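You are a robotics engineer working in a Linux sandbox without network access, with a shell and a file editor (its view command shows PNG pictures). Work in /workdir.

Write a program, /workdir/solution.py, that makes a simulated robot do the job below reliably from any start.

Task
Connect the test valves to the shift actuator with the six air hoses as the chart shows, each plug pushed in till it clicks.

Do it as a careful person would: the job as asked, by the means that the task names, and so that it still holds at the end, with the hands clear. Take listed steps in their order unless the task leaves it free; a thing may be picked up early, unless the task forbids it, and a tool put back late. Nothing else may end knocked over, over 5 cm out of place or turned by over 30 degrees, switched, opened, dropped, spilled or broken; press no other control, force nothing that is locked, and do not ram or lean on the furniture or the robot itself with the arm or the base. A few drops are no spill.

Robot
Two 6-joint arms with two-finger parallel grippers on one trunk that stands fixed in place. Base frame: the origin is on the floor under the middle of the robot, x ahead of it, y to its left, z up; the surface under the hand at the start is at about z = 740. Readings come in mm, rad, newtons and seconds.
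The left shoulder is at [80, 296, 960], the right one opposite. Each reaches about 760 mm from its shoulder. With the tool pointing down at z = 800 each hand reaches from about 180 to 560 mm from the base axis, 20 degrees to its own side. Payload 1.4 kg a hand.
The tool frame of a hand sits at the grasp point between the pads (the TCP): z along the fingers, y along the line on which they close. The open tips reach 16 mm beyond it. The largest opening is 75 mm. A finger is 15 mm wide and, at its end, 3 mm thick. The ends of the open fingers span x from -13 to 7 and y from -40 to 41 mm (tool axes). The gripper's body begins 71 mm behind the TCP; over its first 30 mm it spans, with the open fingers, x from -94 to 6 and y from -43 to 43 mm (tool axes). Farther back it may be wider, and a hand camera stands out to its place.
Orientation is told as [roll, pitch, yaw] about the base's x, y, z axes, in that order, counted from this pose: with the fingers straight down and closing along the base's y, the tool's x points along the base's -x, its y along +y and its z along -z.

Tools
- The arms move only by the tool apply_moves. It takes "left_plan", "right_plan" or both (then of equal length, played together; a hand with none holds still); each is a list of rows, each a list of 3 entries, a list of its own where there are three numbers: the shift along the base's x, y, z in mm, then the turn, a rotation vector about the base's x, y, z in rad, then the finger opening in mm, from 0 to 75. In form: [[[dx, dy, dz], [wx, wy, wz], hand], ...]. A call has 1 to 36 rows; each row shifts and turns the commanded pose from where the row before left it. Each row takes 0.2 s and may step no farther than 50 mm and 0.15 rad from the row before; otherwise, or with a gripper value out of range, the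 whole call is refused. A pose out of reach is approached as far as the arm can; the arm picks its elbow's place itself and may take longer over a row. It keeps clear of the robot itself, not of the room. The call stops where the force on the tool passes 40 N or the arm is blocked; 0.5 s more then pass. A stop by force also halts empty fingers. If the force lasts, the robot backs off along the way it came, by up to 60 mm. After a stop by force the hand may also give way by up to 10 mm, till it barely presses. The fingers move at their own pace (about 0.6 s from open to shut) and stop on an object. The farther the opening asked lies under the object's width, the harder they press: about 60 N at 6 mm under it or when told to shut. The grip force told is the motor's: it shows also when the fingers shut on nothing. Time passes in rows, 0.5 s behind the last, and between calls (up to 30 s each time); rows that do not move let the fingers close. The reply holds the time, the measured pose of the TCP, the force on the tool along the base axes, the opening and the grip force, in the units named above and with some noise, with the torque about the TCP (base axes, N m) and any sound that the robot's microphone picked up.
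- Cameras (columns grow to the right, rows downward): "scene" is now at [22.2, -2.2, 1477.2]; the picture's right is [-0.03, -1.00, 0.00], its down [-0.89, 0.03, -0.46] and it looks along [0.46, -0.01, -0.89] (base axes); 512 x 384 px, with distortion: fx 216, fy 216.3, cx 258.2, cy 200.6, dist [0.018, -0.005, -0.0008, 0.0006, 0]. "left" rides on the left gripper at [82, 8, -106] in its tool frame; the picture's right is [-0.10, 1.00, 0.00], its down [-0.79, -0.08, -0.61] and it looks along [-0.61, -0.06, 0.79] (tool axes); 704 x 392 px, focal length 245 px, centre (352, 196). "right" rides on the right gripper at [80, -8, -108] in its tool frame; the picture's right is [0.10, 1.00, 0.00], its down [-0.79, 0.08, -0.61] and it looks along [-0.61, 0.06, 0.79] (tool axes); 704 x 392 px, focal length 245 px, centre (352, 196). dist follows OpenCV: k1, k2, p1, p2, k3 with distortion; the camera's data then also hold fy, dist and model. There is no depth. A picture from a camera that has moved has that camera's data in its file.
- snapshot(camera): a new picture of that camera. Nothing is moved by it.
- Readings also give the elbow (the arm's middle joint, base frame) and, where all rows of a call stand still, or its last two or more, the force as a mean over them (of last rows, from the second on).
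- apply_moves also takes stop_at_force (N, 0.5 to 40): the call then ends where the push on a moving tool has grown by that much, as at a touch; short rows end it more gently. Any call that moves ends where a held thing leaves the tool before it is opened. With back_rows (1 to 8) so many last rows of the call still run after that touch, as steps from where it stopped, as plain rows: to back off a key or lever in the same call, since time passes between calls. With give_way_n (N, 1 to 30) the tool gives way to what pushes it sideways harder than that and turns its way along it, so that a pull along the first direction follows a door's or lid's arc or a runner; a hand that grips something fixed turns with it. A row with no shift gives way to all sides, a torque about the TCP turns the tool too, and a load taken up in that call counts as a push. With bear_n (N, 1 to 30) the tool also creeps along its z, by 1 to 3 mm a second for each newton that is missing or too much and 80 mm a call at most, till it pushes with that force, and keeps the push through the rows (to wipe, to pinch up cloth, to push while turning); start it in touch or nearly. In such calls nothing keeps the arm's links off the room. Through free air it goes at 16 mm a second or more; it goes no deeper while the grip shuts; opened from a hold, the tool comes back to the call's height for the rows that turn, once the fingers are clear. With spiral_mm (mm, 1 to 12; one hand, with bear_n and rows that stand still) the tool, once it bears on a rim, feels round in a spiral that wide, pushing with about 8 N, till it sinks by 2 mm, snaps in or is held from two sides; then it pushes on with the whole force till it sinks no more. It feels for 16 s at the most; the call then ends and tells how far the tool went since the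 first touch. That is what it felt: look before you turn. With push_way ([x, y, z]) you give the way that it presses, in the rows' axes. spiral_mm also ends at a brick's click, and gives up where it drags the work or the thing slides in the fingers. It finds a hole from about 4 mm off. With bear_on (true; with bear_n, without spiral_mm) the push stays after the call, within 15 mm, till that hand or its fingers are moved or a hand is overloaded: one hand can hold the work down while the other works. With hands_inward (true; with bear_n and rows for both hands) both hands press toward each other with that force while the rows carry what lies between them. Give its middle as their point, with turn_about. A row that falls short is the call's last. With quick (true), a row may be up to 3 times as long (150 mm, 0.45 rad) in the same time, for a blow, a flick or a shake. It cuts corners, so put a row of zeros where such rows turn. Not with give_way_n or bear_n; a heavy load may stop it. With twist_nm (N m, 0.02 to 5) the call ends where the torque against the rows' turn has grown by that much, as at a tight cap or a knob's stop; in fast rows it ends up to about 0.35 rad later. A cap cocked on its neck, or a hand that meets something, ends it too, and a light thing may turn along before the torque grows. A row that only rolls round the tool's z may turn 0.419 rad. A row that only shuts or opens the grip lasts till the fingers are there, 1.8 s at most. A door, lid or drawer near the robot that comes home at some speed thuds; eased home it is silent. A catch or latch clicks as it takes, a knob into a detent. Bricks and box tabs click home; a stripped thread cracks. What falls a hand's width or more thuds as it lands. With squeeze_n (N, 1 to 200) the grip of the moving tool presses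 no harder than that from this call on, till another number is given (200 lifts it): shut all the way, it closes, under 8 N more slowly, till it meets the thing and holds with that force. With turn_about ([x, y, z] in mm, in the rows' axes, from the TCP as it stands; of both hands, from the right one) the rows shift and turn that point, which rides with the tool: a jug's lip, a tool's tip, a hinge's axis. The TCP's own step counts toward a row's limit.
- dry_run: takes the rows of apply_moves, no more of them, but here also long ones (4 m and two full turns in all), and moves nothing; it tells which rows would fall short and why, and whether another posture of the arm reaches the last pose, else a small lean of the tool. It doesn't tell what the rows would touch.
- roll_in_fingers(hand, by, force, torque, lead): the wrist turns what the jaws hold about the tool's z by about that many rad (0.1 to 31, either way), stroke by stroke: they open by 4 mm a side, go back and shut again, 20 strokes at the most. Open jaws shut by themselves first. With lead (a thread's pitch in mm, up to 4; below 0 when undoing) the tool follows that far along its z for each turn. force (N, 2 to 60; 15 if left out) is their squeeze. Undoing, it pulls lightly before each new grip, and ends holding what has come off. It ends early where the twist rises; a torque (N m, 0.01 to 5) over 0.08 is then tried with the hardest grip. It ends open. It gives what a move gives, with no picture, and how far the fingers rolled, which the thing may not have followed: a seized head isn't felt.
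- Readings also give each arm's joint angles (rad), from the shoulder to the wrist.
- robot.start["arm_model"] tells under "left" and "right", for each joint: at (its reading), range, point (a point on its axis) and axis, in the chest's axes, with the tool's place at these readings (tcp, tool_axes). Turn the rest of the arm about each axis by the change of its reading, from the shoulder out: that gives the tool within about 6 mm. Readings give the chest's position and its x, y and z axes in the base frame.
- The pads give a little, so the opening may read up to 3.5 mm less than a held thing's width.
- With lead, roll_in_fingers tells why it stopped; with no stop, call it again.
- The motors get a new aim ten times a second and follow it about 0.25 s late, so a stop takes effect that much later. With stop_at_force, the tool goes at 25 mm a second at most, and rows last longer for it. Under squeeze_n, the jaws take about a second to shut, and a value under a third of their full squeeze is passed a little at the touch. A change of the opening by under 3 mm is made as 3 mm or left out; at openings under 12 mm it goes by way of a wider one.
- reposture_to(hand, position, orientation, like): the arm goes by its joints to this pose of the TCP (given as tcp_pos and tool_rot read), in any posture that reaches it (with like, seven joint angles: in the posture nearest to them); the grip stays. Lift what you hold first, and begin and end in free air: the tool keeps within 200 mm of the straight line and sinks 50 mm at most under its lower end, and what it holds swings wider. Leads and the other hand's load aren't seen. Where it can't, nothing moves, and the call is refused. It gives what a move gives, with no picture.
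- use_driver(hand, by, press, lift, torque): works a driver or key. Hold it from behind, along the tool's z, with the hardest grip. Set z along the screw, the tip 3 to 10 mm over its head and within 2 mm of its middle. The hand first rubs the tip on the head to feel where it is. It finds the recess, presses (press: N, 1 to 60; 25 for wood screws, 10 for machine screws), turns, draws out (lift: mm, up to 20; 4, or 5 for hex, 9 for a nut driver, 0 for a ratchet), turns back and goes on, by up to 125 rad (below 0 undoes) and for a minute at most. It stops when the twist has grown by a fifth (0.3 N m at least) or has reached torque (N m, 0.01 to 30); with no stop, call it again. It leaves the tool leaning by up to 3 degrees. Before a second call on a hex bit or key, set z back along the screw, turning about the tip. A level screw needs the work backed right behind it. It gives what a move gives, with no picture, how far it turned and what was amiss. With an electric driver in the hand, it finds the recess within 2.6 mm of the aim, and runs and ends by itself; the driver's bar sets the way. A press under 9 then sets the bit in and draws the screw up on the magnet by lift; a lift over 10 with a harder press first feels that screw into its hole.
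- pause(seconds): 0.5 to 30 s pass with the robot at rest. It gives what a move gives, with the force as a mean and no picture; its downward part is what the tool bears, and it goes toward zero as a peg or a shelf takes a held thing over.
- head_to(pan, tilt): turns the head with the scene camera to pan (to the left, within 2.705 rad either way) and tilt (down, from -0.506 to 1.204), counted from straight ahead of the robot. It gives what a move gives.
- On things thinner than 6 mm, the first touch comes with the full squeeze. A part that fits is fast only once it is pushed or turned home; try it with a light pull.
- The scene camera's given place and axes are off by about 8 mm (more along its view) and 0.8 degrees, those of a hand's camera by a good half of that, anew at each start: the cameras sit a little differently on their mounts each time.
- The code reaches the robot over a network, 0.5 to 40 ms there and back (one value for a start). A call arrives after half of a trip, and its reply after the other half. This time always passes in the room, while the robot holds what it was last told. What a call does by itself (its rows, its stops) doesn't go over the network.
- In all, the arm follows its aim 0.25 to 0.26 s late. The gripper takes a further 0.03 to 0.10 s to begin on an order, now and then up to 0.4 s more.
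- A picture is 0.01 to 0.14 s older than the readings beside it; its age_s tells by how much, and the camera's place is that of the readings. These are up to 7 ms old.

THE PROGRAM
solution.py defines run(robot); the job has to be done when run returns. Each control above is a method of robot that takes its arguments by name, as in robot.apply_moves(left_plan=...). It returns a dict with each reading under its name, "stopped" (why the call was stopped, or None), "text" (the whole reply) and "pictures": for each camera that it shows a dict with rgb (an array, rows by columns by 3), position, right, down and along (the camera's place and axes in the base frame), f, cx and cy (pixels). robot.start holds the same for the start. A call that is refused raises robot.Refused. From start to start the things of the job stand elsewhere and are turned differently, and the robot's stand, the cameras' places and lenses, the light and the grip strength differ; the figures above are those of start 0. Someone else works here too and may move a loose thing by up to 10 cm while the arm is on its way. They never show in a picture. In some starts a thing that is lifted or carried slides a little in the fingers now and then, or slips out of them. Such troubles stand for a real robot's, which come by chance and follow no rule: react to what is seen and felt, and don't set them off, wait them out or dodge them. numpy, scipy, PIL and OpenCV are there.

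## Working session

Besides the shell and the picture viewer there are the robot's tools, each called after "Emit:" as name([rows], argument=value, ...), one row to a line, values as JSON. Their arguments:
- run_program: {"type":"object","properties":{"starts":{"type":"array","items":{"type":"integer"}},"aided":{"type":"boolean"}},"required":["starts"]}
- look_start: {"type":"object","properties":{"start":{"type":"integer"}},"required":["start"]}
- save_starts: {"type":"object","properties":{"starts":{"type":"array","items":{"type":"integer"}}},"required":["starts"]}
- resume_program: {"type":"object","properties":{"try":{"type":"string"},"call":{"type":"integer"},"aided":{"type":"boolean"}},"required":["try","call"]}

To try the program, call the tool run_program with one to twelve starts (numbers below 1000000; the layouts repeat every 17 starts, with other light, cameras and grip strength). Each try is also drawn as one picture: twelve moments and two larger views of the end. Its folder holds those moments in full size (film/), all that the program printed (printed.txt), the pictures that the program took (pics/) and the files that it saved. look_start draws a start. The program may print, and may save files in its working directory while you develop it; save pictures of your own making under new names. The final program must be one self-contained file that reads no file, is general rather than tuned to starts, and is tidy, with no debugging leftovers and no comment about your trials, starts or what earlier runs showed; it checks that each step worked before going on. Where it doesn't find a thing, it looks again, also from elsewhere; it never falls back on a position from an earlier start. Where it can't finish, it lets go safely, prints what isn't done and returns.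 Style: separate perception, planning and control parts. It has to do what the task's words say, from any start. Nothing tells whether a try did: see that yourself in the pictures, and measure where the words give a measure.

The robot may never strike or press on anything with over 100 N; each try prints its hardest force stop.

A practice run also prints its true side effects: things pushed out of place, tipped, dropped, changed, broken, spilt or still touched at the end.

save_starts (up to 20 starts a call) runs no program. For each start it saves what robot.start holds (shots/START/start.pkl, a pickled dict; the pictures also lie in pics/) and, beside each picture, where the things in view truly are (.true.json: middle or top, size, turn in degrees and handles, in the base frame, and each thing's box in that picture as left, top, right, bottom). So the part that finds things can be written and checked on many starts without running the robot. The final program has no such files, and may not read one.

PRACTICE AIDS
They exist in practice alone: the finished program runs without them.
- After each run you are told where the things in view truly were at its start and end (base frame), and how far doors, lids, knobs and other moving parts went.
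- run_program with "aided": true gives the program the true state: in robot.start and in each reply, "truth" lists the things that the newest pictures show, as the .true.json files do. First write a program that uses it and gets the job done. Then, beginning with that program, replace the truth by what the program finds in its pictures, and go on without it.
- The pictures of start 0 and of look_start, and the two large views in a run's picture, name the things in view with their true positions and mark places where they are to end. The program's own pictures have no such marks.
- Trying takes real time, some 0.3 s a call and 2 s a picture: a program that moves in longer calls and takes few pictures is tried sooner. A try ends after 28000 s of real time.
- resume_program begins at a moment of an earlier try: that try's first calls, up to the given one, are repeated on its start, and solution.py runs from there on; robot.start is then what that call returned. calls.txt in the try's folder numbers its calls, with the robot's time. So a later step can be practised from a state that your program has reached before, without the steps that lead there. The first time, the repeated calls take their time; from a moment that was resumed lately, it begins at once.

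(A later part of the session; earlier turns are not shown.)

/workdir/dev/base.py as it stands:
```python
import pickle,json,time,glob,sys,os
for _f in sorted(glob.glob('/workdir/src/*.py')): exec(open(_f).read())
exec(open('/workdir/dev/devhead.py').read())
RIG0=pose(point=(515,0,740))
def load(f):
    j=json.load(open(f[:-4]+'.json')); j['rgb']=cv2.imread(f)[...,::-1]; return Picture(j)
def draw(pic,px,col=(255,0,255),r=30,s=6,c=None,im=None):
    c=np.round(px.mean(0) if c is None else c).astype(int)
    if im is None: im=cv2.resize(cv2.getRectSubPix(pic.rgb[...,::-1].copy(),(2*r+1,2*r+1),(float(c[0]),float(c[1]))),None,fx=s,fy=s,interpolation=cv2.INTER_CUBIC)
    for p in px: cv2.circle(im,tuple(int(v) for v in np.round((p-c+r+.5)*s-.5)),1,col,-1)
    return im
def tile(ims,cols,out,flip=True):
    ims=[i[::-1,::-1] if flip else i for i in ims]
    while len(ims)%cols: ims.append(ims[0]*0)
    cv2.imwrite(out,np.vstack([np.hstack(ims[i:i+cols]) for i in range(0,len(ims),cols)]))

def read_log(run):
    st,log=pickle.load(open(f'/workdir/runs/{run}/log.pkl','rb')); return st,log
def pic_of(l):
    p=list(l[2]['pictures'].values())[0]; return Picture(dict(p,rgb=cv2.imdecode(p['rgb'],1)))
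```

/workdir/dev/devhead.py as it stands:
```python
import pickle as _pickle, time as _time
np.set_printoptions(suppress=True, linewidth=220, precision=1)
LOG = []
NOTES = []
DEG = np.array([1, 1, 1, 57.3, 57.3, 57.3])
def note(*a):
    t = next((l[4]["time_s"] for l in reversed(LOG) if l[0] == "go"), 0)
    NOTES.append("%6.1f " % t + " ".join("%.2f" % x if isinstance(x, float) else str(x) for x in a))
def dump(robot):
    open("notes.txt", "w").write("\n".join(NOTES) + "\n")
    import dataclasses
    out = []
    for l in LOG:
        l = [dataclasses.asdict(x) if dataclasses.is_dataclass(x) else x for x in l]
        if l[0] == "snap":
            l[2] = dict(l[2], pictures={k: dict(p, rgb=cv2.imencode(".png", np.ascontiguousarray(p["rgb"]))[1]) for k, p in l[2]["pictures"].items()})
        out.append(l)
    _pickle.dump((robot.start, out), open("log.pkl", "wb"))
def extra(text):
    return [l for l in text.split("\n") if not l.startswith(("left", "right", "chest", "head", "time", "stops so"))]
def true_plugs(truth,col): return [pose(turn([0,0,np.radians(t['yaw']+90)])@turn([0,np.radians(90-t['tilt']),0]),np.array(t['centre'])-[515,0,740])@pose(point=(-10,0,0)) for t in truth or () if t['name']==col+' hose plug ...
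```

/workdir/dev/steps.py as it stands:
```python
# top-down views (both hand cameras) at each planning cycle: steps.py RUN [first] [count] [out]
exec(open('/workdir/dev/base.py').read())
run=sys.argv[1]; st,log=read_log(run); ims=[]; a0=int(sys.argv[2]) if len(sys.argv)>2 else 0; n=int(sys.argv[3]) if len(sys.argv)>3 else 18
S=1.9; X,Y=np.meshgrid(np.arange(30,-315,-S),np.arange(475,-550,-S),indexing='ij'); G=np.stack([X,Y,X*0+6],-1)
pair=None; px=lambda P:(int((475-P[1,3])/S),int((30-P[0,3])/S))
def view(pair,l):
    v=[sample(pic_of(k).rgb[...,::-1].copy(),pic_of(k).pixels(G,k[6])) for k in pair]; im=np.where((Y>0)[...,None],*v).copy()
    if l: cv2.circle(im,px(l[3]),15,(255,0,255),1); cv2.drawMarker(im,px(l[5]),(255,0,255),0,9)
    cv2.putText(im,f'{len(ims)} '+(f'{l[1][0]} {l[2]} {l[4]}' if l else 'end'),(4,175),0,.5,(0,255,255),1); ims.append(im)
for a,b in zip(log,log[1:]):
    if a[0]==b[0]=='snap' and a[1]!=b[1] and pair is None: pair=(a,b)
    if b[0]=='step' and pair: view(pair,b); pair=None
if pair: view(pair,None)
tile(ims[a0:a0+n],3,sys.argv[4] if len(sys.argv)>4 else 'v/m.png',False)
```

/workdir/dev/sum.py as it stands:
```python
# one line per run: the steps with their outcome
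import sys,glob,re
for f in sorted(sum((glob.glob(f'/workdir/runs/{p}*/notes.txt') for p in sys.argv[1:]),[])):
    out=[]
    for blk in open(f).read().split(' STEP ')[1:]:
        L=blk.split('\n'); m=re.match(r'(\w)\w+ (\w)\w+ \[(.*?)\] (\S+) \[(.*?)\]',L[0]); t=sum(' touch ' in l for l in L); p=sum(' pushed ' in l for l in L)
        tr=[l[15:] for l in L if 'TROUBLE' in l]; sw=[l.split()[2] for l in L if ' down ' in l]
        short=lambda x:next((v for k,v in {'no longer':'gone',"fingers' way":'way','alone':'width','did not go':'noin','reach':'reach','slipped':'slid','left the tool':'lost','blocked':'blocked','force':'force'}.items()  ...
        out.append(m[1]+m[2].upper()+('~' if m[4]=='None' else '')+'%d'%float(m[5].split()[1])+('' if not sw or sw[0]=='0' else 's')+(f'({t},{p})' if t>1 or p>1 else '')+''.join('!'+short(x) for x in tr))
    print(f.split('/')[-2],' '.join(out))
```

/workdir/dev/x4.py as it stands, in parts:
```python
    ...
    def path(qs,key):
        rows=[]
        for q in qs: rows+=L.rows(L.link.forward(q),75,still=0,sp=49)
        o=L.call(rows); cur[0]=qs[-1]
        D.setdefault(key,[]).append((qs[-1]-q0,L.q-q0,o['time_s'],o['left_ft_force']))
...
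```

Emit:
run_program(starts=[0,1,2,3,4,6,7,8,9,10,11,12], aided=true)

```text
start 0: the program ran to its end; ended at 585 s after 325 calls; force stops 0; side effects: none; picture: runs/029_start0/film.png
truly, at the start (base frame, mm): blue air hose middle [344.0, 191.0, 743.0]; blue hose plug middle [475.0, 220.0, 748.0], turned -95.0 degrees; blue hose plug middle [468.0, 140.0, 748.0], turned -95.0 degrees; green air hose middle [303.0, -62.0, 744.0]; green hose plug middle [430.0, -28.0, 748.0], turned -95.0 degrees; green hose plug middle [429.0, -108.0, 748.0], turned -92.0 degrees; red air hose middle [388.0, 360.0, 743.0]; red hose plug middle [506.0, 423.0, 748.0], turned -79.0 degrees; red hose plug middle [521.0, 344.0, 748.0], turned -79.0 degrees; yellow air hose middle [332.0, -168.0, 743.0]; yellow hose plug middle [464.0, -149.0, 748.0], turned -99.0 degrees; yellow hose plug middle [451.0, -228.0, 748.0], turned -99.0 degrees; white air hose middle [327.0, 12.0, 744.0]; white hose plug middle [435.0, 89.0, 748.0], turned -71.0 degrees; white hose plug middle [460.0, 12.0, 748.0], turned -77.0 degrees; orange air hose middle [251.0, -400.0, 743.0]
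truly, at the end (base frame, mm): blue air hose middle [409.0, 100.0, 757.0]; blue hose plug middle [508.0, 250.0, 780.0], turned -90.0 degrees; blue hose plug middle [508.0, -51.0, 780.0], turned -90.0 degrees; green air hose middle [423.0, 40.0, 762.0]; green hose plug middle [508.0, 210.0, 780.0], turned -89.0 degrees; green hose plug middle [508.0, -131.0, 780.0], turned -90.0 degrees; red air hose middle [408.0, 43.0, 771.0]; red hose plug middle [508.0, -89.0, 780.0], turned -90.0 degrees; red hose plug middle [508.0, 170.0, 780.0], turned -90.0 degrees; yellow air hose middle [422.0, -42.0, 761.0]; yellow hose plug middle [508.0, 130.0, 780.0], turned -90.0 degrees; yellow hose plug middle [508.0, -211.0, 780.0], turned -90.0 degrees; white air hose middle [423.0, -79.0, 758.0]; white hose plug middle [508.0, 90.0, 780.0], turned -90.0 degrees; white hose plug middle [508.0, -249.0, 780.0], turned -90.0 degrees; orange air hose middle [408.0, -63.0, 771.0]
12 seated {}
All six hoses are connected.

start 1: the program ran to its end; ended at 714 s after 395 calls; force stops 0; side effects: none; picture: runs/029_start1/film.png
truly, at the start (base frame, mm): blue air hose middle [319.0, 184.0, 743.0]; blue hose plug middle [449.0, 216.0, 748.0], turned -94.0 degrees; blue hose plug middle [444.0, 136.0, 748.0], turned -94.0 degrees; green air hose middle [347.0, 23.0, 743.0]; green hose plug middle [477.0, 54.0, 748.0], turned -94.0 degrees; green hose plug middle [471.0, -26.0, 748.0], turned -94.0 degrees; red air hose middle [434.0, 317.0, 743.0]; red hose plug middle [517.0, 421.0, 748.0], turned -56.0 degrees; red hose plug middle [562.0, 355.0, 748.0], turned -56.0 degrees; yellow air hose middle [268.0, -106.0, 743.0]; yellow hose plug middle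 [400.0, -82.0, 748.0], turned -97.0 degrees; yellow hose plug middle [390.0, -162.0, 748.0], turned -97.0 degrees; white air hose middle [251.0, 148.0, 744.0]; white hose plug middle [381.0, 177.0, 748.0], turned -95.0 degrees; white hose plug middle [374.0, 98.0, 748.0], turned -95.0 degrees; orange air hose middle [256.0, -369.0, 743.0]
truly, at the end (base frame, mm): blue air hose middle [409.0, 99.0, 758.0]; blue hose plug middle [508.0, 250.0, 780.0], turned -89.0 degrees; blue hose plug middle [508.0, -51.0, 780.0], turned -90.0 degrees; green air hose middle [425.0, 38.0, 759.0]; green hose plug middle [508.0, 210.0, 780.0], turned -90.0 degrees; green hose plug middle [508.0, -131.0, 780.0], turned -90.0 degrees; red air hose middle [410.0, 42.0, 771.0]; red hose plug middle [508.0, -89.0, 780.0], turned -90.0 degrees; red hose plug middle [508.0, 170.0, 780.0], turned -90.0 degrees; yellow air hose middle [424.0, -40.0, 757.0]; yellow hose plug middle [508.0, 130.0, 780.0], turned -90.0 degrees; yellow hose plug middle [508.0, -211.0, 780.0], turned -91.0 degrees; white air hose middle [430.0, -79.0, 764.0]; white hose plug middle [508.0, -249.0, 780.0], turned -90.0 degrees; white hose plug middle [508.0, 90.0, 780.0], turned -90.0 degrees; orange air hose middle [402.0, -65.0, 774.0]
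12 seated {}
All six hoses are connected.

start 2: the program ran to its end; ended at 636 s after 336 calls; force stops 0; side effects: none; picture: runs/029_start2/film.png
truly, at the start (base frame, mm): blue air hose middle [301.0, 136.0, 744.0]; blue hose plug middle [421.0, 216.0, 748.0], turned -70.0 degrees; blue hose plug middle [420.0, 137.0, 748.0], turned -70.0 degrees; green air hose middle [287.0, -45.0, 744.0]; green hose plug middle [420.0, -29.0, 748.0], turned -98.0 degrees; green hose plug middle [406.0, -103.0, 748.0], turned -101.0 degrees; red air hose middle [341.0, 315.0, 743.0]; red hose plug middle [469.0, 355.0, 748.0], turned -90.0 degrees; red hose plug middle [469.0, 275.0, 748.0], turned -90.0 degrees; yellow air hose middle [348.0, -102.0, 743.0]; yellow hose plug middle [477.0, -67.0, 748.0], turned -93.0 degrees; yellow hose plug middle [474.0, -147.0, 748.0], turned -93.0 degrees; white air hose middle [307.0, 48.0, 744.0]; white hose plug middle [429.0, 91.0, 748.0], turned -86.0 degrees; white hose plug middle [440.0, 15.0, 748.0], turned -90.0 degrees; orange air hose middle [275.0, -233.0, 743.0]
truly, at the end (base frame, mm): blue air hose middle [429.0, 77.0, 763.0]; blue hose plug middle [508.0, 250.0, 780.0], turned -89.0 degrees; blue hose plug middle [508.0, -51.0, 780.0], turned -89.0 degrees; green air hose middle [424.0, 39.0, 760.0]; green hose plug middle [508.0, 210.0, 780.0], turned -89.0 degrees; green hose plug middle [508.0, -131.0, 780.0], turned -90.0 degrees; red air hose middle [409.0, 45.0, 768.0]; red hose plug middle [508.0, -89.0, 780.0], turned -90.0 degrees; red hose plug middle [508.0, 170.0, 780.0], turned -90.0 degrees; yellow air hose middle [423.0, -41.0, 759.0]; yellow hose plug middle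 [508.0, 130.0, 780.0], turned -89.0 degrees; yellow hose plug middle [508.0, -211.0, 780.0], turned -91.0 degrees; white air hose middle [435.0, -62.0, 767.0]; white hose plug middle [508.0, 90.0, 780.0], turned -90.0 degrees; white hose plug middle [508.0, -249.0, 780.0], turned -91.0 degrees; orange air hose middle [405.0, -64.0, 772.0]
12 seated {}
All six hoses are connected.

start 3: the program ran to its end; ended at 766 s after 413 calls; force stops 0; side effects: none; picture: runs/029_start3/film.png
truly, at the start (base frame, mm): blue air hose middle [293.0, 80.0, 744.0]; blue hose plug middle [410.0, 143.0, 748.0], turned -84.0 degrees; blue hose plug middle [425.0, 64.0, 748.0], turned -81.0 degrees; green air hose middle [281.0, -95.0, 743.0]; green hose plug middle [380.0, -5.0, 748.0], turned -65.0 degrees; green hose plug middle [413.0, -78.0, 748.0], turned -65.0 degrees; red air hose middle [353.0, 379.0, 743.0]; red hose plug middle [486.0, 390.0, 748.0], turned -102.0 degrees; red hose plug middle [468.0, 312.0, 748.0], turned -102.0 degrees; yellow air hose middle [250.0, -207.0, 743.0]; yellow hose plug middle [367.0, -142.0, 748.0], turned -78.0 degrees; yellow hose plug middle [383.0, -220.0, 748.0], turned -78.0 degrees; white air hose middle [303.0, 155.0, 743.0]; white hose plug middle [435.0, 180.0, 748.0], turned -98.0 degrees; white hose plug middle [423.0, 102.0, 748.0], turned -89.0 degrees; orange air hose middle [345.0, -361.0, 743.0]
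truly, at the end (base frame, mm): blue air hose middle [399.0, 68.0, 758.0]; blue hose plug middle [508.0, 170.0, 780.0], turned -90.0 degrees; blue hose plug middle [507.0, -52.0, 780.0], turned -89.0 degrees; green air hose middle [422.0, 40.0, 765.0]; green hose plug middle [508.0, 210.0, 780.0], turned -90.0 degrees; green hose plug middle [508.0, -131.0, 780.0], turned -90.0 degrees; red air hose middle [427.0, 81.0, 769.0]; red hose plug middle [508.0, -89.0, 780.0], turned -91.0 degrees; red hose plug middle [508.0, 250.0, 780.0], turned -90.0 degrees; yellow air hose middle [442.0, -59.0, 770.0]; yellow hose plug middle [508.0, 130.0, 780.0], turned -89.0 degrees; yellow hose plug middle [508.0, -249.0, 780.0], turned -91.0 degrees; white air hose middle [393.0, 22.0, 755.0]; white hose plug middle [508.0, 90.0, 780.0], turned -90.0 degrees; white hose plug middle [481.0, -56.0, 748.0], turned 55.0 degrees; orange air hose middle [407.0, -62.0, 773.0]
11 seated {('right', -211.0): 9}
Not connected: RANGE A

start 4: the program ran to its end; ended at 598 s after 329 calls; force stops 0; side effects: none; picture: runs/029_start4/film.png
truly, at the start (base frame, mm): blue air hose middle [331.0, 97.0, 743.0]; blue hose plug middle [459.0, 135.0, 748.0], turned -91.0 degrees; blue hose plug middle [457.0, 55.0, 748.0], turned -91.0 degrees; green air hose middle [343.0, -78.0, 743.0]; green hose plug middle [464.0, -22.0, 748.0], turned -82.0 degrees; green hose plug middle [474.0, -101.0, 748.0], turned -82.0 degrees; red air hose middle [263.0, 339.0, 743.0]; red hose plug middle [396.0, 346.0, 748.0], turned -105.0 degrees; red hose plug middle [376.0, 268.0, 748.0], turned -104.0 degrees; yellow air hose middle [314.0, -198.0, 743.0]; yellow hose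 plug middle [436.0, -145.0, 748.0], turned -84.0 degrees; yellow hose plug middle [444.0, -225.0, 748.0], turned -84.0 degrees; white air hose middle [333.0, 153.0, 744.0]; white hose plug middle [466.0, 171.0, 748.0], turned -101.0 degrees; white hose plug middle [451.0, 92.0, 748.0], turned -100.0 degrees; orange air hose middle [329.0, -353.0, 743.0]
truly, at the end (base frame, mm): blue air hose middle [409.0, 100.0, 757.0]; blue hose plug middle [508.0, 250.0, 780.0], turned -90.0 degrees; blue hose plug middle [508.0, -51.0, 780.0], turned -90.0 degrees; green air hose middle [423.0, 39.0, 761.0]; green hose plug middle [508.0, 210.0, 780.0], turned -89.0 degrees; green hose plug middle [508.0, -131.0, 780.0], turned -90.0 degrees; red air hose middle [410.0, 42.0, 771.0]; red hose plug middle [508.0, -89.0, 780.0], turned -90.0 degrees; red hose plug middle [508.0, 170.0, 780.0], turned -90.0 degrees; yellow air hose middle [421.0, -41.0, 762.0]; yellow hose plug middle [508.0, 130.0, 780.0], turned -89.0 degrees; yellow hose plug middle [508.0, -211.0, 780.0], turned -90.0 degrees; white air hose middle [423.0, -79.0, 757.0]; white hose plug middle [508.0, 90.0, 780.0], turned -90.0 degrees; white hose plug middle [508.0, -249.0, 780.0], turned -90.0 degrees; orange air hose middle [406.0, -63.0, 773.0]
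12 seated {}
All six hoses are connected.

start 6: the program ran to its end; ended at 865 s after 467 calls; force stops 0; side effects: none; picture: runs/029_start6/film.png
truly, at the start (base frame, mm): blue air hose middle [276.0, 212.0, 743.0]; blue hose plug middle [407.0, 235.0, 748.0], turned -98.0 degrees; blue hose plug middle [397.0, 156.0, 748.0], turned -98.0 degrees; green air hose middle [253.0, 57.0, 743.0]; green hose plug middle [386.0, 65.0, 748.0], turned -104.0 degrees; green hose plug middle [367.0, -12.0, 748.0], turned -104.0 degrees; red air hose middle [327.0, 399.0, 743.0]; red hose plug middle [460.0, 401.0, 748.0], turned -107.0 degrees; red hose plug middle [437.0, 324.0, 748.0], turned -107.0 degrees; yellow air hose middle [341.0, -66.0, 743.0]; yellow hose plug middle [474.0, -55.0, 748.0], turned -103.0 degrees; yellow hose plug middle [457.0, -133.0, 748.0], turned -103.0 degrees; white air hose middle [343.0, 96.0, 744.0]; white hose plug middle [468.0, 144.0, 748.0], turned -90.0 degrees; white hose plug middle [468.0, 64.0, 748.0], turned -90.0 degrees; orange air hose middle [335.0, -256.0, 743.0]
truly, at the end (base frame, mm): blue air hose middle [409.0, 99.0, 758.0]; blue hose plug middle [508.0, 250.0, 780.0], turned -90.0 degrees; blue hose plug middle [508.0, -51.0, 780.0], turned -90.0 degrees; green air hose middle [454.0, 34.0, 767.0]; green hose plug middle [508.0, 210.0, 780.0], turned 90.0 degrees; green hose plug middle [508.0, -131.0, 780.0], turned -90.0 degrees; red air hose middle [412.0, 43.0, 771.0]; red hose plug middle [508.0, -89.0, 780.0], turned -90.0 degrees; red hose plug middle [508.0, 170.0, 780.0], turned -90.0 degrees; yellow air hose middle [425.0, -45.0, 758.0]; yellow hose plug middle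 [508.0, 130.0, 780.0], turned -89.0 degrees; yellow hose plug middle [508.0, -211.0, 780.0], turned -91.0 degrees; white air hose middle [453.0, -59.0, 771.0]; white hose plug middle [508.0, 90.0, 780.0], turned -90.0 degrees; white hose plug middle [508.0, -249.0, 780.0], turned -91.0 degrees; orange air hose middle [404.0, -65.0, 773.0]
12 seated {('left', 210.0): 5}
All six hoses are connected.

start 7: the program ran to its end; ended at 549 s after 295 calls; force stops 0; side effects: none; picture: runs/029_start7/film.png
truly, at the start (base frame, mm): blue air hose middle [342.0, 203.0, 743.0]; blue hose plug middle [475.0, 216.0, 748.0], turned -102.0 degrees; blue hose plug middle [458.0, 137.0, 748.0], turned -102.0 degrees; green air hose middle [319.0, -10.0, 744.0]; green hose plug middle [445.0, -24.0, 748.0], turned -115.0 degrees; green hose plug middle [427.0, -95.0, 748.0], turned -114.0 degrees; red air hose middle [380.0, 387.0, 743.0]; red hose plug middle [505.0, 340.0, 748.0], turned -128.0 degrees; red hose plug middle [456.0, 277.0, 748.0], turned -128.0 degrees; yellow air hose middle [341.0, -200.0, 743.0]; yellow hose plug middle [462.0, -143.0, 748.0], turned -83.0 degrees; yellow hose plug middle [472.0, -223.0, 748.0], turned -83.0 degrees; white air hose middle [335.0, 74.0, 744.0]; white hose plug middle [466.0, 98.0, 748.0], turned -95.0 degrees; white hose plug middle [457.0, 19.0, 748.0], turned -100.0 degrees; orange air hose middle [320.0, -360.0, 743.0]
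truly, at the end (base frame, mm): blue air hose middle [409.0, 99.0, 758.0]; blue hose plug middle [508.0, 250.0, 780.0], turned -90.0 degrees; blue hose plug middle [508.0, -51.0, 780.0], turned -90.0 degrees; green air hose middle [423.0, 39.0, 762.0]; green hose plug middle [508.0, 210.0, 780.0], turned -90.0 degrees; green hose plug middle [508.0, -131.0, 780.0], turned -90.0 degrees; red air hose middle [408.0, 43.0, 771.0]; red hose plug middle [508.0, -89.0, 780.0], turned -90.0 degrees; red hose plug middle [508.0, 170.0, 780.0], turned -90.0 degrees; yellow air hose middle [422.0, -42.0, 762.0]; yellow hose plug middle [508.0, 130.0, 780.0], turned -89.0 degrees; yellow hose plug middle [508.0, -211.0, 780.0], turned -90.0 degrees; white air hose middle [423.0, -78.0, 758.0]; white hose plug middle [508.0, 90.0, 780.0], turned -90.0 degrees; white hose plug middle [508.0, -249.0, 780.0], turned -91.0 degrees; orange air hose middle [406.0, -64.0, 773.0]
12 seated {}
All six hoses are connected.

start 8: the program ran to its end; ended at 913 s after 460 calls; force stops 5, the hardest at 45 N; side effects: none; picture: runs/029_start8/film.png
truly, at the start (base frame, mm): blue air hose middle [345.0, 252.0, 743.0]; blue hose plug middle [465.0, 311.0, 748.0], turned -80.0 degrees; blue hose plug middle [477.0, 232.0, 748.0], turned -81.0 degrees; green air hose middle [252.0, 17.0, 743.0]; green hose plug middle [383.0, 39.0, 748.0], turned -98.0 degrees; green hose plug middle [372.0, -40.0, 748.0], turned -98.0 degrees; red air hose middle [419.0, 354.0, 743.0]; red hose plug middle [538.0, 414.0, 748.0], turned -81.0 degrees; red hose plug middle [551.0, 335.0, 748.0], turned -81.0 degrees; yellow air hose middle [355.0, -137.0, 744.0]; yellow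 hose plug middle [475.0, -69.0, 748.0], turned -106.0 degrees; yellow hose plug middle [453.0, -146.0, 748.0], turned -106.0 degrees; white air hose middle [293.0, 127.0, 743.0]; white hose plug middle [412.0, 187.0, 748.0], turned -81.0 degrees; white hose plug middle [424.0, 108.0, 748.0], turned -81.0 degrees; orange air hose middle [270.0, -274.0, 743.0]
truly, at the end (base frame, mm): blue air hose middle [434.0, 97.0, 765.0]; blue hose plug middle [508.0, -51.0, 780.0], turned -90.0 degrees; blue hose plug middle [507.0, 250.0, 780.0], turned -90.0 degrees; green air hose middle [445.0, 46.0, 772.0]; green hose plug middle [507.0, 210.0, 780.0], turned -90.0 degrees; green hose plug middle [507.0, -131.0, 780.0], turned -92.0 degrees; red air hose middle [426.0, 62.0, 764.0]; red hose plug middle [508.0, 170.0, 780.0], turned -90.0 degrees; red hose plug middle [507.0, 67.0, 748.0], turned 0.0 degrees; yellow air hose middle [431.0, -49.0, 760.0]; yellow hose plug middle [508.0, 130.0, 780.0], turned -91.0 degrees; yellow hose plug middle [508.0, -211.0, 780.0], turned -91.0 degrees; white air hose middle [457.0, -54.0, 774.0]; white hose plug middle [507.0, -249.0, 780.0], turned -92.0 degrees; white hose plug middle [507.0, 89.0, 780.0], turned -88.0 degrees; orange air hose middle [370.0, -115.0, 753.0]
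10 seated {('left', 130.0): 1, ('left', 170.0): 1, ('right', -89.0): 4, ('left', None): 2, ('right', None): 2}
Not connected: valve 6, SPLIT B

start 9: the program ran to its end; ended at 658 s after 384 calls; force stops 0; side effects: none; picture: runs/029_start9/film.png
truly, at the start (base frame, mm): blue air hose middle [343.0, 183.0, 743.0]; blue hose plug middle [469.0, 228.0, 748.0], turned -88.0 degrees; blue hose plug middle [472.0, 148.0, 748.0], turned -88.0 degrees; green air hose middle [341.0, -52.0, 743.0]; green hose plug middle [473.0, -30.0, 748.0], turned -98.0 degrees; green hose plug middle [462.0, -109.0, 748.0], turned -98.0 degrees; red air hose middle [266.0, 193.0, 744.0]; red hose plug middle [377.0, 267.0, 748.0], turned -73.0 degrees; red hose plug middle [399.0, 191.0, 748.0], turned -73.0 degrees; yellow air hose middle [256.0, -230.0, 743.0]; yellow hose plug middle [354.0, -140.0, 748.0], turned -65.0 degrees; yellow hose plug middle [389.0, -212.0, 748.0], turned -65.0 degrees; white air hose middle [277.0, 69.0, 743.0]; white hose plug middle [410.0, 82.0, 748.0], turned -102.0 degrees; white hose plug middle [393.0, 3.0, 748.0], turned -102.0 degrees; orange air hose middle [332.0, -340.0, 743.0]
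truly, at the end (base frame, mm): blue air hose middle [409.0, 100.0, 758.0]; blue hose plug middle [508.0, 250.0, 780.0], turned -90.0 degrees; blue hose plug middle [508.0, -51.0, 780.0], turned -90.0 degrees; green air hose middle [424.0, 40.0, 761.0]; green hose plug middle [508.0, 210.0, 780.0], turned -90.0 degrees; green hose plug middle [508.0, -131.0, 780.0], turned -90.0 degrees; red air hose middle [399.0, 41.0, 757.0]; red hose plug middle [508.0, 170.0, 780.0], turned -90.0 degrees; red hose plug middle [508.0, -89.0, 780.0], turned -90.0 degrees; yellow air hose middle [421.0, -41.0, 763.0]; yellow hose plug middle [508.0, 130.0, 780.0], turned -90.0 degrees; yellow hose plug middle [508.0, -211.0, 780.0], turned -90.0 degrees; white air hose middle [433.0, -66.0, 765.0]; white hose plug middle [508.0, 90.0, 780.0], turned -90.0 degrees; white hose plug middle [507.0, -249.0, 780.0], turned -90.0 degrees; orange air hose middle [405.0, -64.0, 773.0]
12 seated {}
All six hoses are connected.

start 10: the program ran to its end; ended at 651 s after 348 calls; force stops 0; side effects: none; picture: runs/029_start10/film.png
truly, at the start (base frame, mm): blue air hose middle [320.0, 221.0, 743.0]; blue hose plug middle [453.0, 228.0, 748.0], turned -105.0 degrees; blue hose plug middle [433.0, 150.0, 748.0], turned -105.0 degrees; green air hose middle [257.0, -55.0, 745.0]; green hose plug middle [381.0, -2.0, 748.0], turned -83.0 degrees; green hose plug middle [385.0, -81.0, 748.0], turned -85.0 degrees; red air hose middle [326.0, 330.0, 743.0]; red hose plug middle [458.0, 354.0, 748.0], turned -97.0 degrees; red hose plug middle [448.0, 275.0, 748.0], turned -97.0 degrees; yellow air hose middle [347.0, -116.0, 747.0]; yellow hose plug middle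 [465.0, -82.0, 748.0], turned -83.0 degrees; yellow hose plug middle [474.0, -162.0, 748.0], turned -83.0 degrees; white air hose middle [332.0, 12.0, 743.0]; white hose plug middle [453.0, 68.0, 748.0], turned -81.0 degrees; white hose plug middle [463.0, -11.0, 748.0], turned -82.0 degrees; orange air hose middle [251.0, -160.0, 743.0]
truly, at the end (base frame, mm): blue air hose middle [408.0, 100.0, 759.0]; blue hose plug middle [508.0, 250.0, 780.0], turned -90.0 degrees; blue hose plug middle [508.0, -51.0, 780.0], turned -91.0 degrees; green air hose middle [425.0, 40.0, 757.0]; green hose plug middle [508.0, 210.0, 780.0], turned -90.0 degrees; green hose plug middle [508.0, -131.0, 780.0], turned -90.0 degrees; red air hose middle [409.0, 44.0, 771.0]; red hose plug middle [508.0, -89.0, 780.0], turned -91.0 degrees; red hose plug middle [508.0, 170.0, 780.0], turned -90.0 degrees; yellow air hose middle [422.0, -41.0, 761.0]; yellow hose plug middle [508.0, 130.0, 780.0], turned -90.0 degrees; yellow hose plug middle [508.0, -211.0, 780.0], turned -90.0 degrees; white air hose middle [425.0, -75.0, 762.0]; white hose plug middle [508.0, 90.0, 780.0], turned -90.0 degrees; white hose plug middle [508.0, -249.0, 780.0], turned -90.0 degrees; orange air hose middle [403.0, -67.0, 773.0]
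12 seated {}
All six hoses are connected.

start 11: the program ran to its end; ended at 636 s after 346 calls; force stops 0; side effects: none; picture: runs/029_start11/film.png
truly, at the start (base frame, mm): blue air hose middle [316.0, 189.0, 744.0]; blue hose plug middle [437.0, 233.0, 748.0], turned -85.0 degrees; blue hose plug middle [448.0, 156.0, 748.0], turned -88.0 degrees; green air hose middle [254.0, 58.0, 743.0]; green hose plug middle [387.0, 43.0, 748.0], turned -114.0 degrees; green hose plug middle [355.0, -30.0, 748.0], turned -114.0 degrees; red air hose middle [294.0, 276.0, 744.0]; red hose plug middle [401.0, 361.0, 748.0], turned -67.0 degrees; red hose plug middle [424.0, 287.0, 748.0], turned -74.0 degrees; yellow air hose middle [317.0, -117.0, 743.0]; yellow hose plug middle [447.0, -84.0, 748.0], turned -93.0 degrees; yellow hose plug middle [442.0, -164.0, 748.0], turned -93.0 degrees; white air hose middle [331.0, 85.0, 744.0]; white hose plug middle [461.0, 112.0, 748.0], turned -100.0 degrees; white hose plug middle [447.0, 33.0, 748.0], turned -100.0 degrees; orange air hose middle [342.0, -258.0, 743.0]
truly, at the end (base frame, mm): blue air hose middle [419.0, 93.0, 761.0]; blue hose plug middle [508.0, 250.0, 780.0], turned -90.0 degrees; blue hose plug middle [508.0, -51.0, 780.0], turned -90.0 degrees; green air hose middle [424.0, 40.0, 760.0]; green hose plug middle [508.0, 210.0, 780.0], turned -90.0 degrees; green hose plug middle [508.0, -131.0, 780.0], turned -91.0 degrees; red air hose middle [409.0, 51.0, 769.0]; red hose plug middle [508.0, -89.0, 780.0], turned -91.0 degrees; red hose plug middle [508.0, 170.0, 780.0], turned -90.0 degrees; yellow air hose middle [422.0, -42.0, 762.0]; yellow hose plug middle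 [508.0, 130.0, 780.0], turned -90.0 degrees; yellow hose plug middle [508.0, -211.0, 780.0], turned -90.0 degrees; white air hose middle [425.0, -82.0, 762.0]; white hose plug middle [508.0, -249.0, 780.0], turned -90.0 degrees; white hose plug middle [508.0, 90.0, 780.0], turned -90.0 degrees; orange air hose middle [406.0, -62.0, 773.0]
12 seated {}
All six hoses are connected.

start 12: the program ran to its end; ended at 686 s after 379 calls; force stops 0; side effects: none; picture: runs/029_start12/film.png
truly, at the start (base frame, mm): blue air hose middle [295.0, 188.0, 744.0]; blue hose plug middle [425.0, 218.0, 748.0], turned -92.0 degrees; blue hose plug middle [419.0, 137.0, 748.0], turned -96.0 degrees; green air hose middle [255.0, -78.0, 743.0]; green hose plug middle [369.0, -5.0, 748.0], turned -70.0 degrees; green hose plug middle [387.0, -82.0, 748.0], turned -75.0 degrees; red air hose middle [377.0, 281.0, 743.0]; red hose plug middle [459.0, 386.0, 748.0], turned -55.0 degrees; red hose plug middle [505.0, 321.0, 748.0], turned -55.0 degrees; yellow air hose middle [259.0, -209.0, 743.0]; yellow hose plug middle [388.0, -167.0, 748.0], turned -87.0 degrees; yellow hose plug middle [384.0, -245.0, 748.0], turned -93.0 degrees; white air hose middle [319.0, 44.0, 743.0]; white hose plug middle [441.0, 83.0, 748.0], turned -84.0 degrees; white hose plug middle [450.0, 4.0, 748.0], turned -84.0 degrees; orange air hose middle [332.0, -305.0, 743.0]
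truly, at the end (base frame, mm): blue air hose middle [410.0, 98.0, 755.0]; blue hose plug middle [508.0, 250.0, 780.0], turned -90.0 degrees; blue hose plug middle [508.0, -51.0, 780.0], turned -90.0 degrees; green air hose middle [453.0, 33.0, 769.0]; green hose plug middle [508.0, -131.0, 780.0], turned -91.0 degrees; green hose plug middle [508.0, 210.0, 780.0], turned -89.0 degrees; red air hose middle [416.0, 44.0, 770.0]; red hose plug middle [508.0, -89.0, 780.0], turned -90.0 degrees; red hose plug middle [508.0, 170.0, 780.0], turned -90.0 degrees; yellow air hose middle [426.0, -45.0, 763.0]; yellow hose plug middle [508.0, 130.0, 780.0], turned -89.0 degrees; yellow hose plug middle [508.0, -211.0, 780.0], turned -90.0 degrees; white air hose middle [424.0, -73.0, 761.0]; white hose plug middle [508.0, 90.0, 780.0], turned -90.0 degrees; white hose plug middle [508.0, -249.0, 780.0], turned 89.0 degrees; orange air hose middle [393.0, -68.0, 763.0]
12 seated {('right', -249.0): 2}
All six hoses are connected.
```

```bash
cd /workdir && python dev/sum.py 029 && grep -h chart runs/029_start3/notes.txt; grep -h " chart " runs/029*/notes.txt | cut -c1-20; python - <<'EOF' 2>/dev/null
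exec(open('/workdir/dev/base.py').read())
st,log=read_log('029_start3')
for i,l in enumerate(log):
    if l[0]=='flat': break
sn=[l for l in log[:i] if l[0]=='snap'][-1]
im=pic_of(sn).rgb[::-1,::-1,::-1]
cv2.imwrite('v/m.png',cv2.resize(im,None,fx=1.6,fy=1.6,interpolation=cv2.INTER_CUBIC))
EOF
```

```text
029_start0 lB250(2,1) rG-131 lG210(2,1) rY-211(2,1) lW90 rW-249 lB-51 lR170 lY130(3,2) lR-89 rO-169 rO50
029_start1 lB250 rY-211(2,1) lB~270 lY130(1,3) rG-131(2,1) lW90 lG210(2,1) lB~10 rW-249(3,7) rB-51 lR170 lR-89 rO-169 rO50
029_start10 lB250 lG~120 lW90(2,1) rG-131 lY130 rY-211 rO-169(2,1) rW-249 lG~10 lB-51 lG210(2,1) lR170 lR-89 rO50
029_start11 lB250 rY-211 lW90 rW-249(2,1) lG210 lB-51 lR170(1,2) rG~10 lY130 rG-131 lR-89 rO-169(3,2) rO50
029_start12 rG-131 rG~-90 rY-211 lW90(3,1) lB-51 lG210(2,2) lY130(2,1) rW-249!lost lB250 lR170 lR-89 rW-249s!width rO50 rW-249s rO-169
029_start2 lW90(2,1) lB~0 rY-211 rG-131 lG210 lY130(2,1) rB-51 lR170 rO-169 rW-249 lB~10 lB250 lR-89 rO50
029_start3 rG-131 lR250 lW~10 lB~130 lW90 lB170 lG210 lB-51 rY-249(2,1) rY130 rW-211!gone lR-89 rO-169 rO50 rW-211!way rW-211s!way rW-211s!width rW-211!way rW-211!way rW-211!width rW-211s!way rW-211!way
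029_start4 lB250 rY-211 rW-249(2,1) rG-131(2,1) lG210 lB-51 lR170 rY~10s lW90 lY130(2,1) lR-89 rO-169 rO50
029_start6 lB250 lG~10 lW90 rO-169 rY-211(2,1) rG-131 rW-249(2,1) rY130(2,1) rG~10 lG~170 lB-51 lG~190 lG~10 lG210!way lR170(1,2) lR-89 lG210!way lG210s!way lG210s!way lG210!way lG210(2,1) rO50
029_start7 lB250 lG210 rY-211 lW90 rW-249 lB-51 rY130 rG-131 lR170 lR-89 rO-169 rO50
029_start8 lB250 rG~-10 rY-211 rG-131 lW90 rW-249 lG210 lY130(1,9)!noin rO-169 lY130s(1,2) lB-51 lR170!way lR170 rO~10s rR-89!way rR-89s!way rR-89!force rR-89!force lR~290!way lR~-60!way rR~-120!force rR~-120!force
029_start9 lB250(6,1) lW90 rW-249 rG-131 lG210 rR-89 lB-51 lR170(4,1) rY-211 rY~10 lY130 rO-169(2,1) rO50
  39.6 chart 0.47 {'blue': (170.0, -51.0), 'green': (210.0, -131.0), 'red': (250.0, -89.0), 'white': (90.0, -211.0), 'yellow': (130.0, -249.0), 'orange': (50.0, -169.0)}
  29.9 chart 0.57 {'
  39.3 chart 0.54 {'
  30.9 chart 0.44 {'
  38.9 chart 0.64 {'
  38.1 chart 0.70 {'
  29.6 chart 0.65 {'
  30.2 chart 0.70 {'
  39.6 chart 0.47 {'
  29.8 chart 0.54 {'
  38.2 chart 0.64 {'
  37.0 chart 0.69 {'
  38.9 chart 0.59 {'
  37.5 chart 0.64 {'
```

View /workdir/v/m.png

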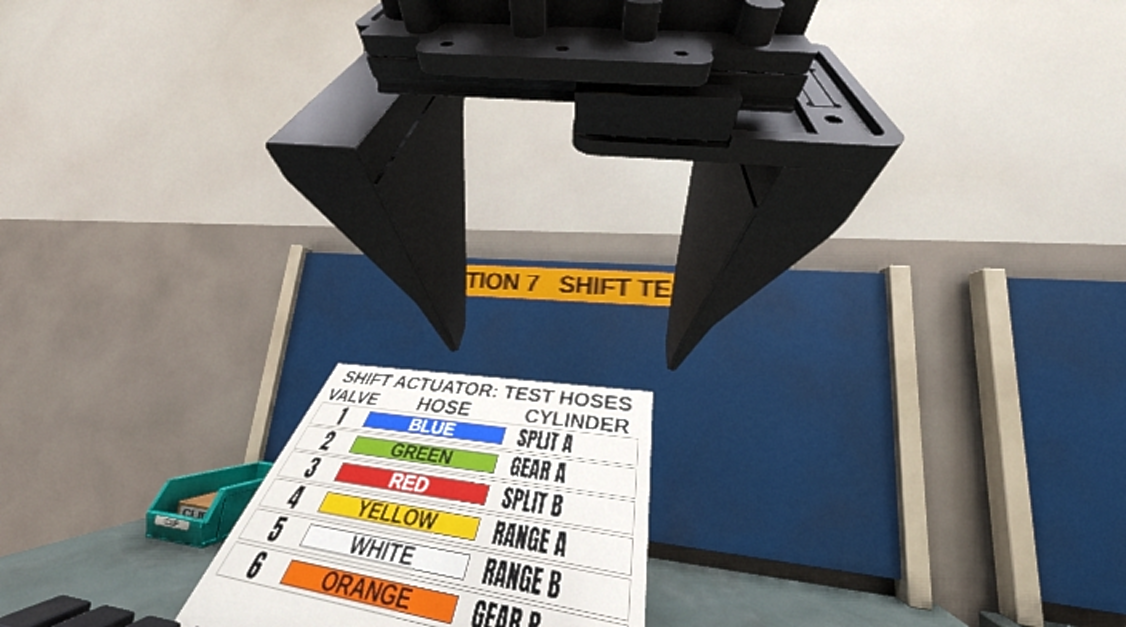

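```bash
cd /workdir && cat > dev/t50.py <<'EOF'
exec(open('/workdir/dev/base.py').read())
import pickle
ims=[];pics=[]
for d in sorted(glob.glob('runs/029*')+glob.glob('runs/028*')):
    st,log=read_log(os.path.basename(d))
    idx=[i for i,l in enumerate(log) if l[0]=='flat']
    for k in range(0,len(idx),6):
        g=idx[k:k+6]; best=max(g,key=lambda i:log[i][1])
        sn=[l for l in log[:g[0]] if l[0]=='snap'][-1]; pics.append((d,sn))
        f=cv2.cvtColor(np.clip(log[best][2],0,255).astype(np.uint8),8); cv2.putText(f,d[5:]+' %.2f'%log[best][1],(130,15),0,.5,(0,0,255),1); ims.append(f)
pickle.dump(pics,open('dev/charts.pkl','wb'))
tile(ims,4,'v/m.png',False)
tile([cv2.resize(pic_of(s).rgb[::-1,::-1,::-1],None,fx=.6,fy=.6,interpolation=cv2.INTER_AREA) for _,s in pics],4,'v/n.png',False)
EOF
python dev/t50.py 2>/dev/null
```

```text
(no output)
```

View /workdir/v/m.png

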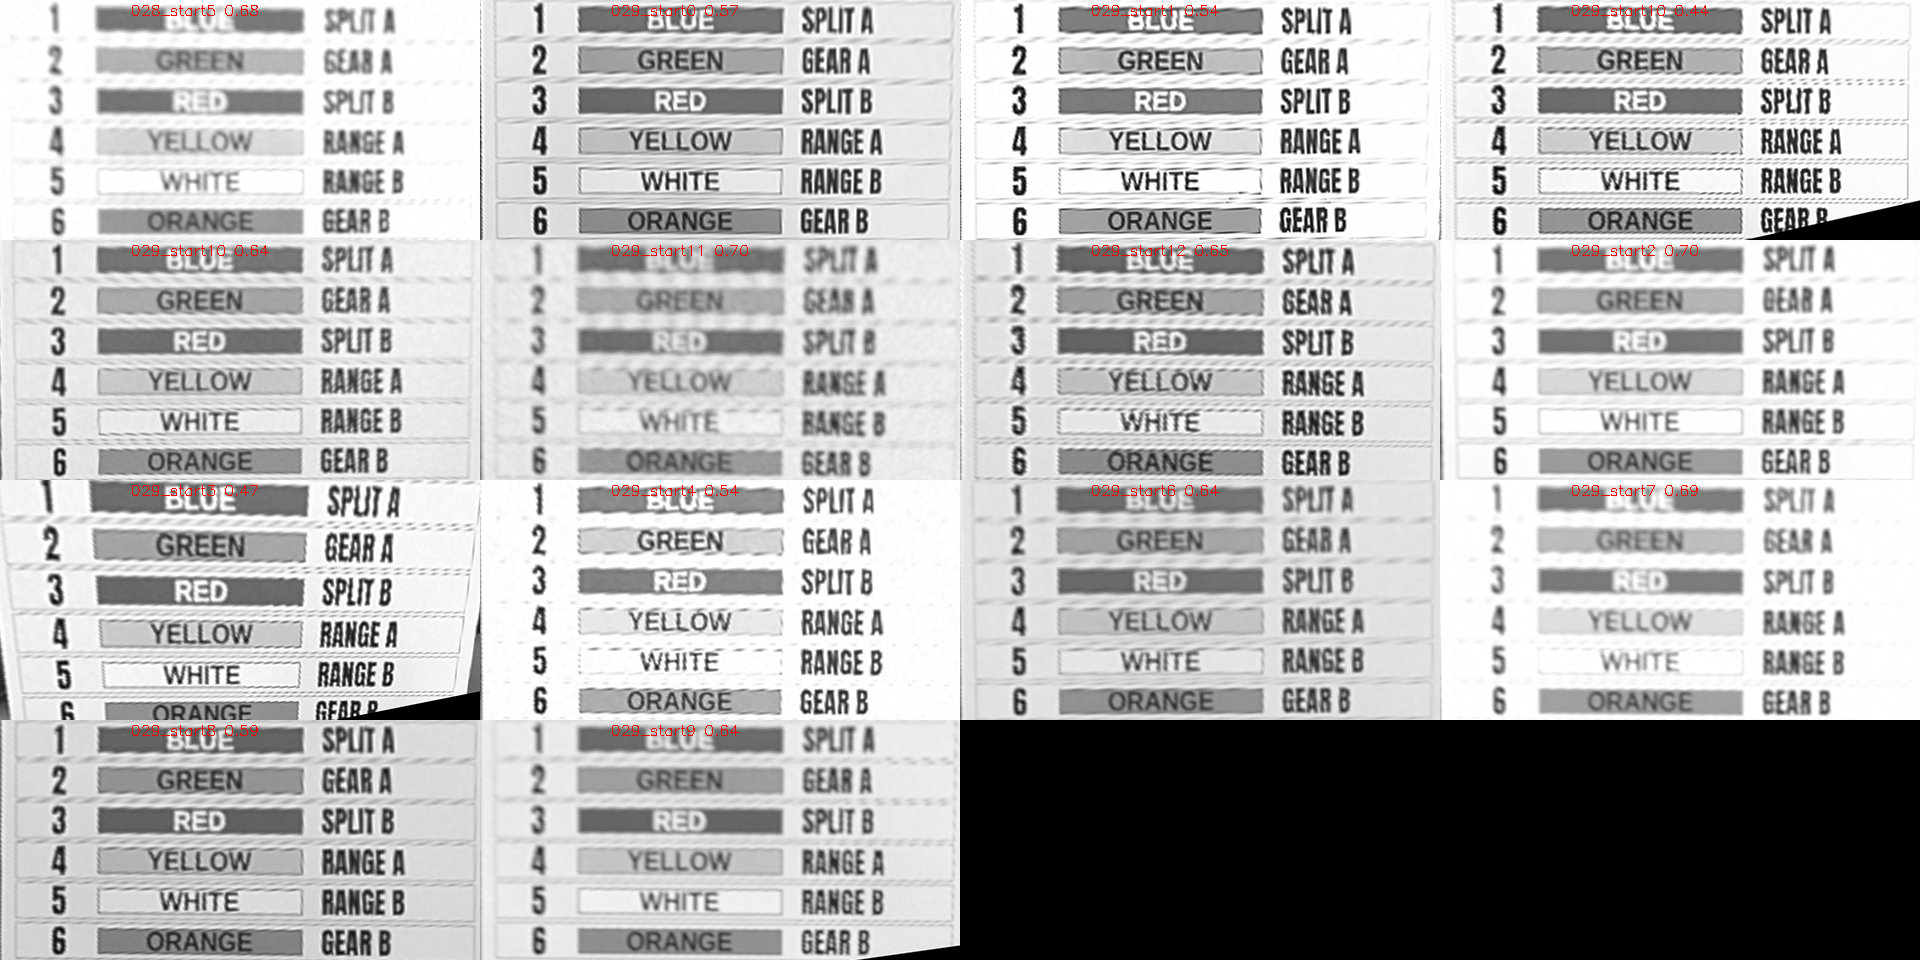

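View /workdir/v/n.png

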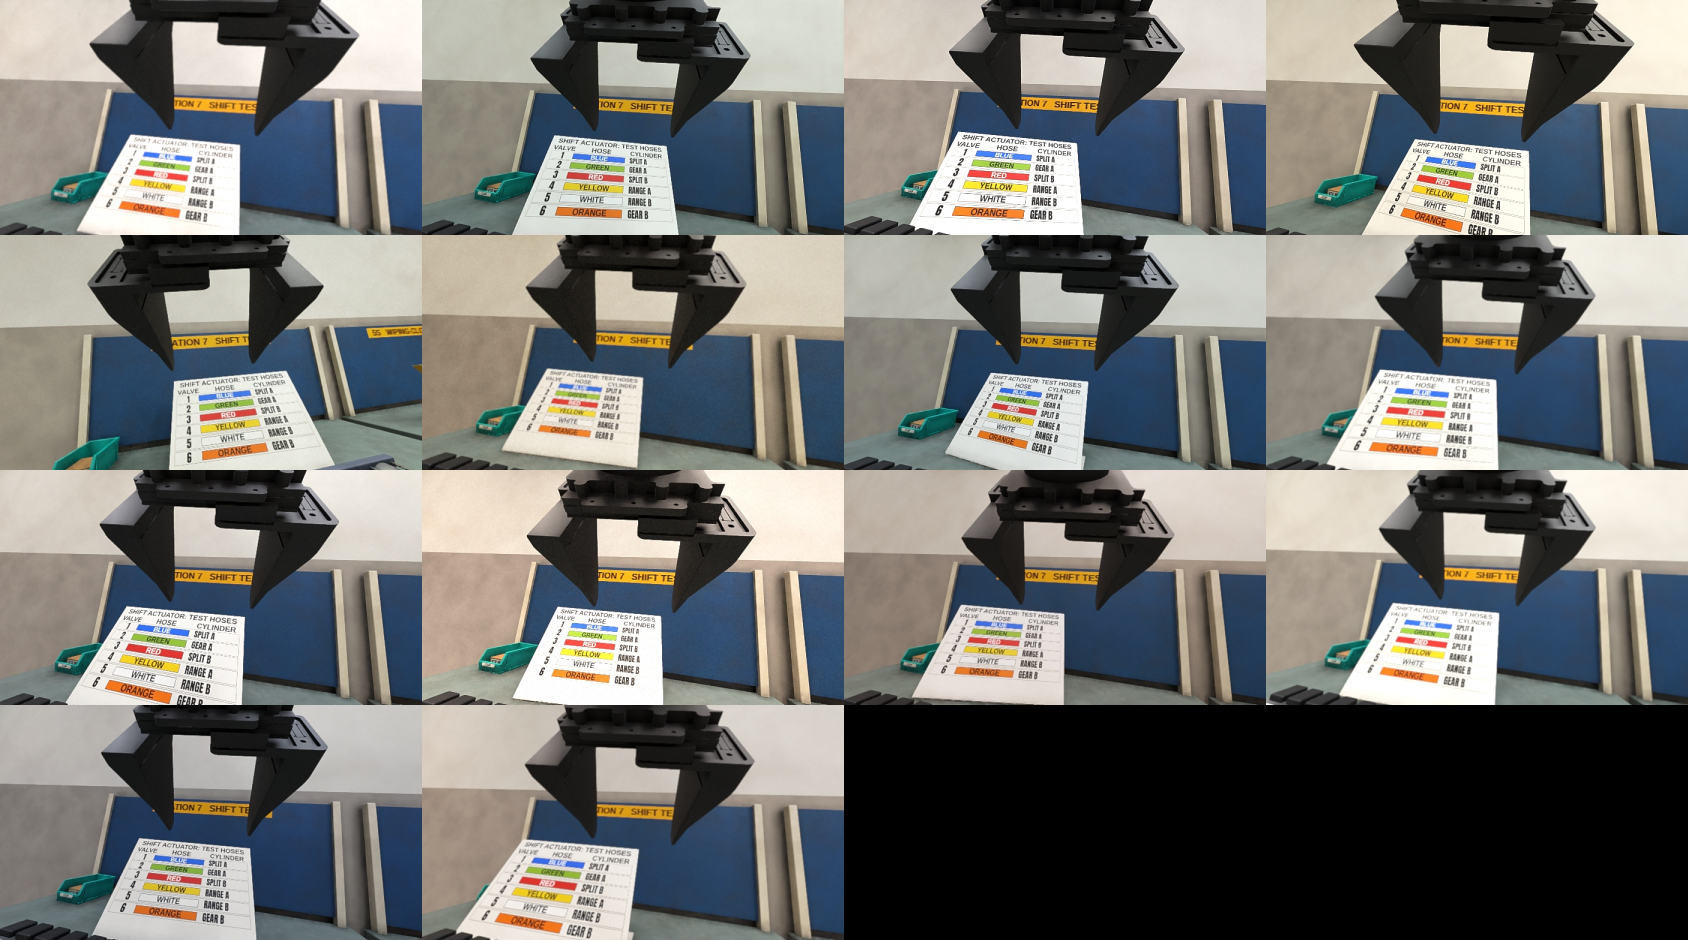

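```bash
cd /workdir && python dev/steps.py 029_start8 0 21 2>/dev/null; python dev/steps.py 029_start3 0 18 v/n.png 2>/dev/null
```

```text
(no output)
```

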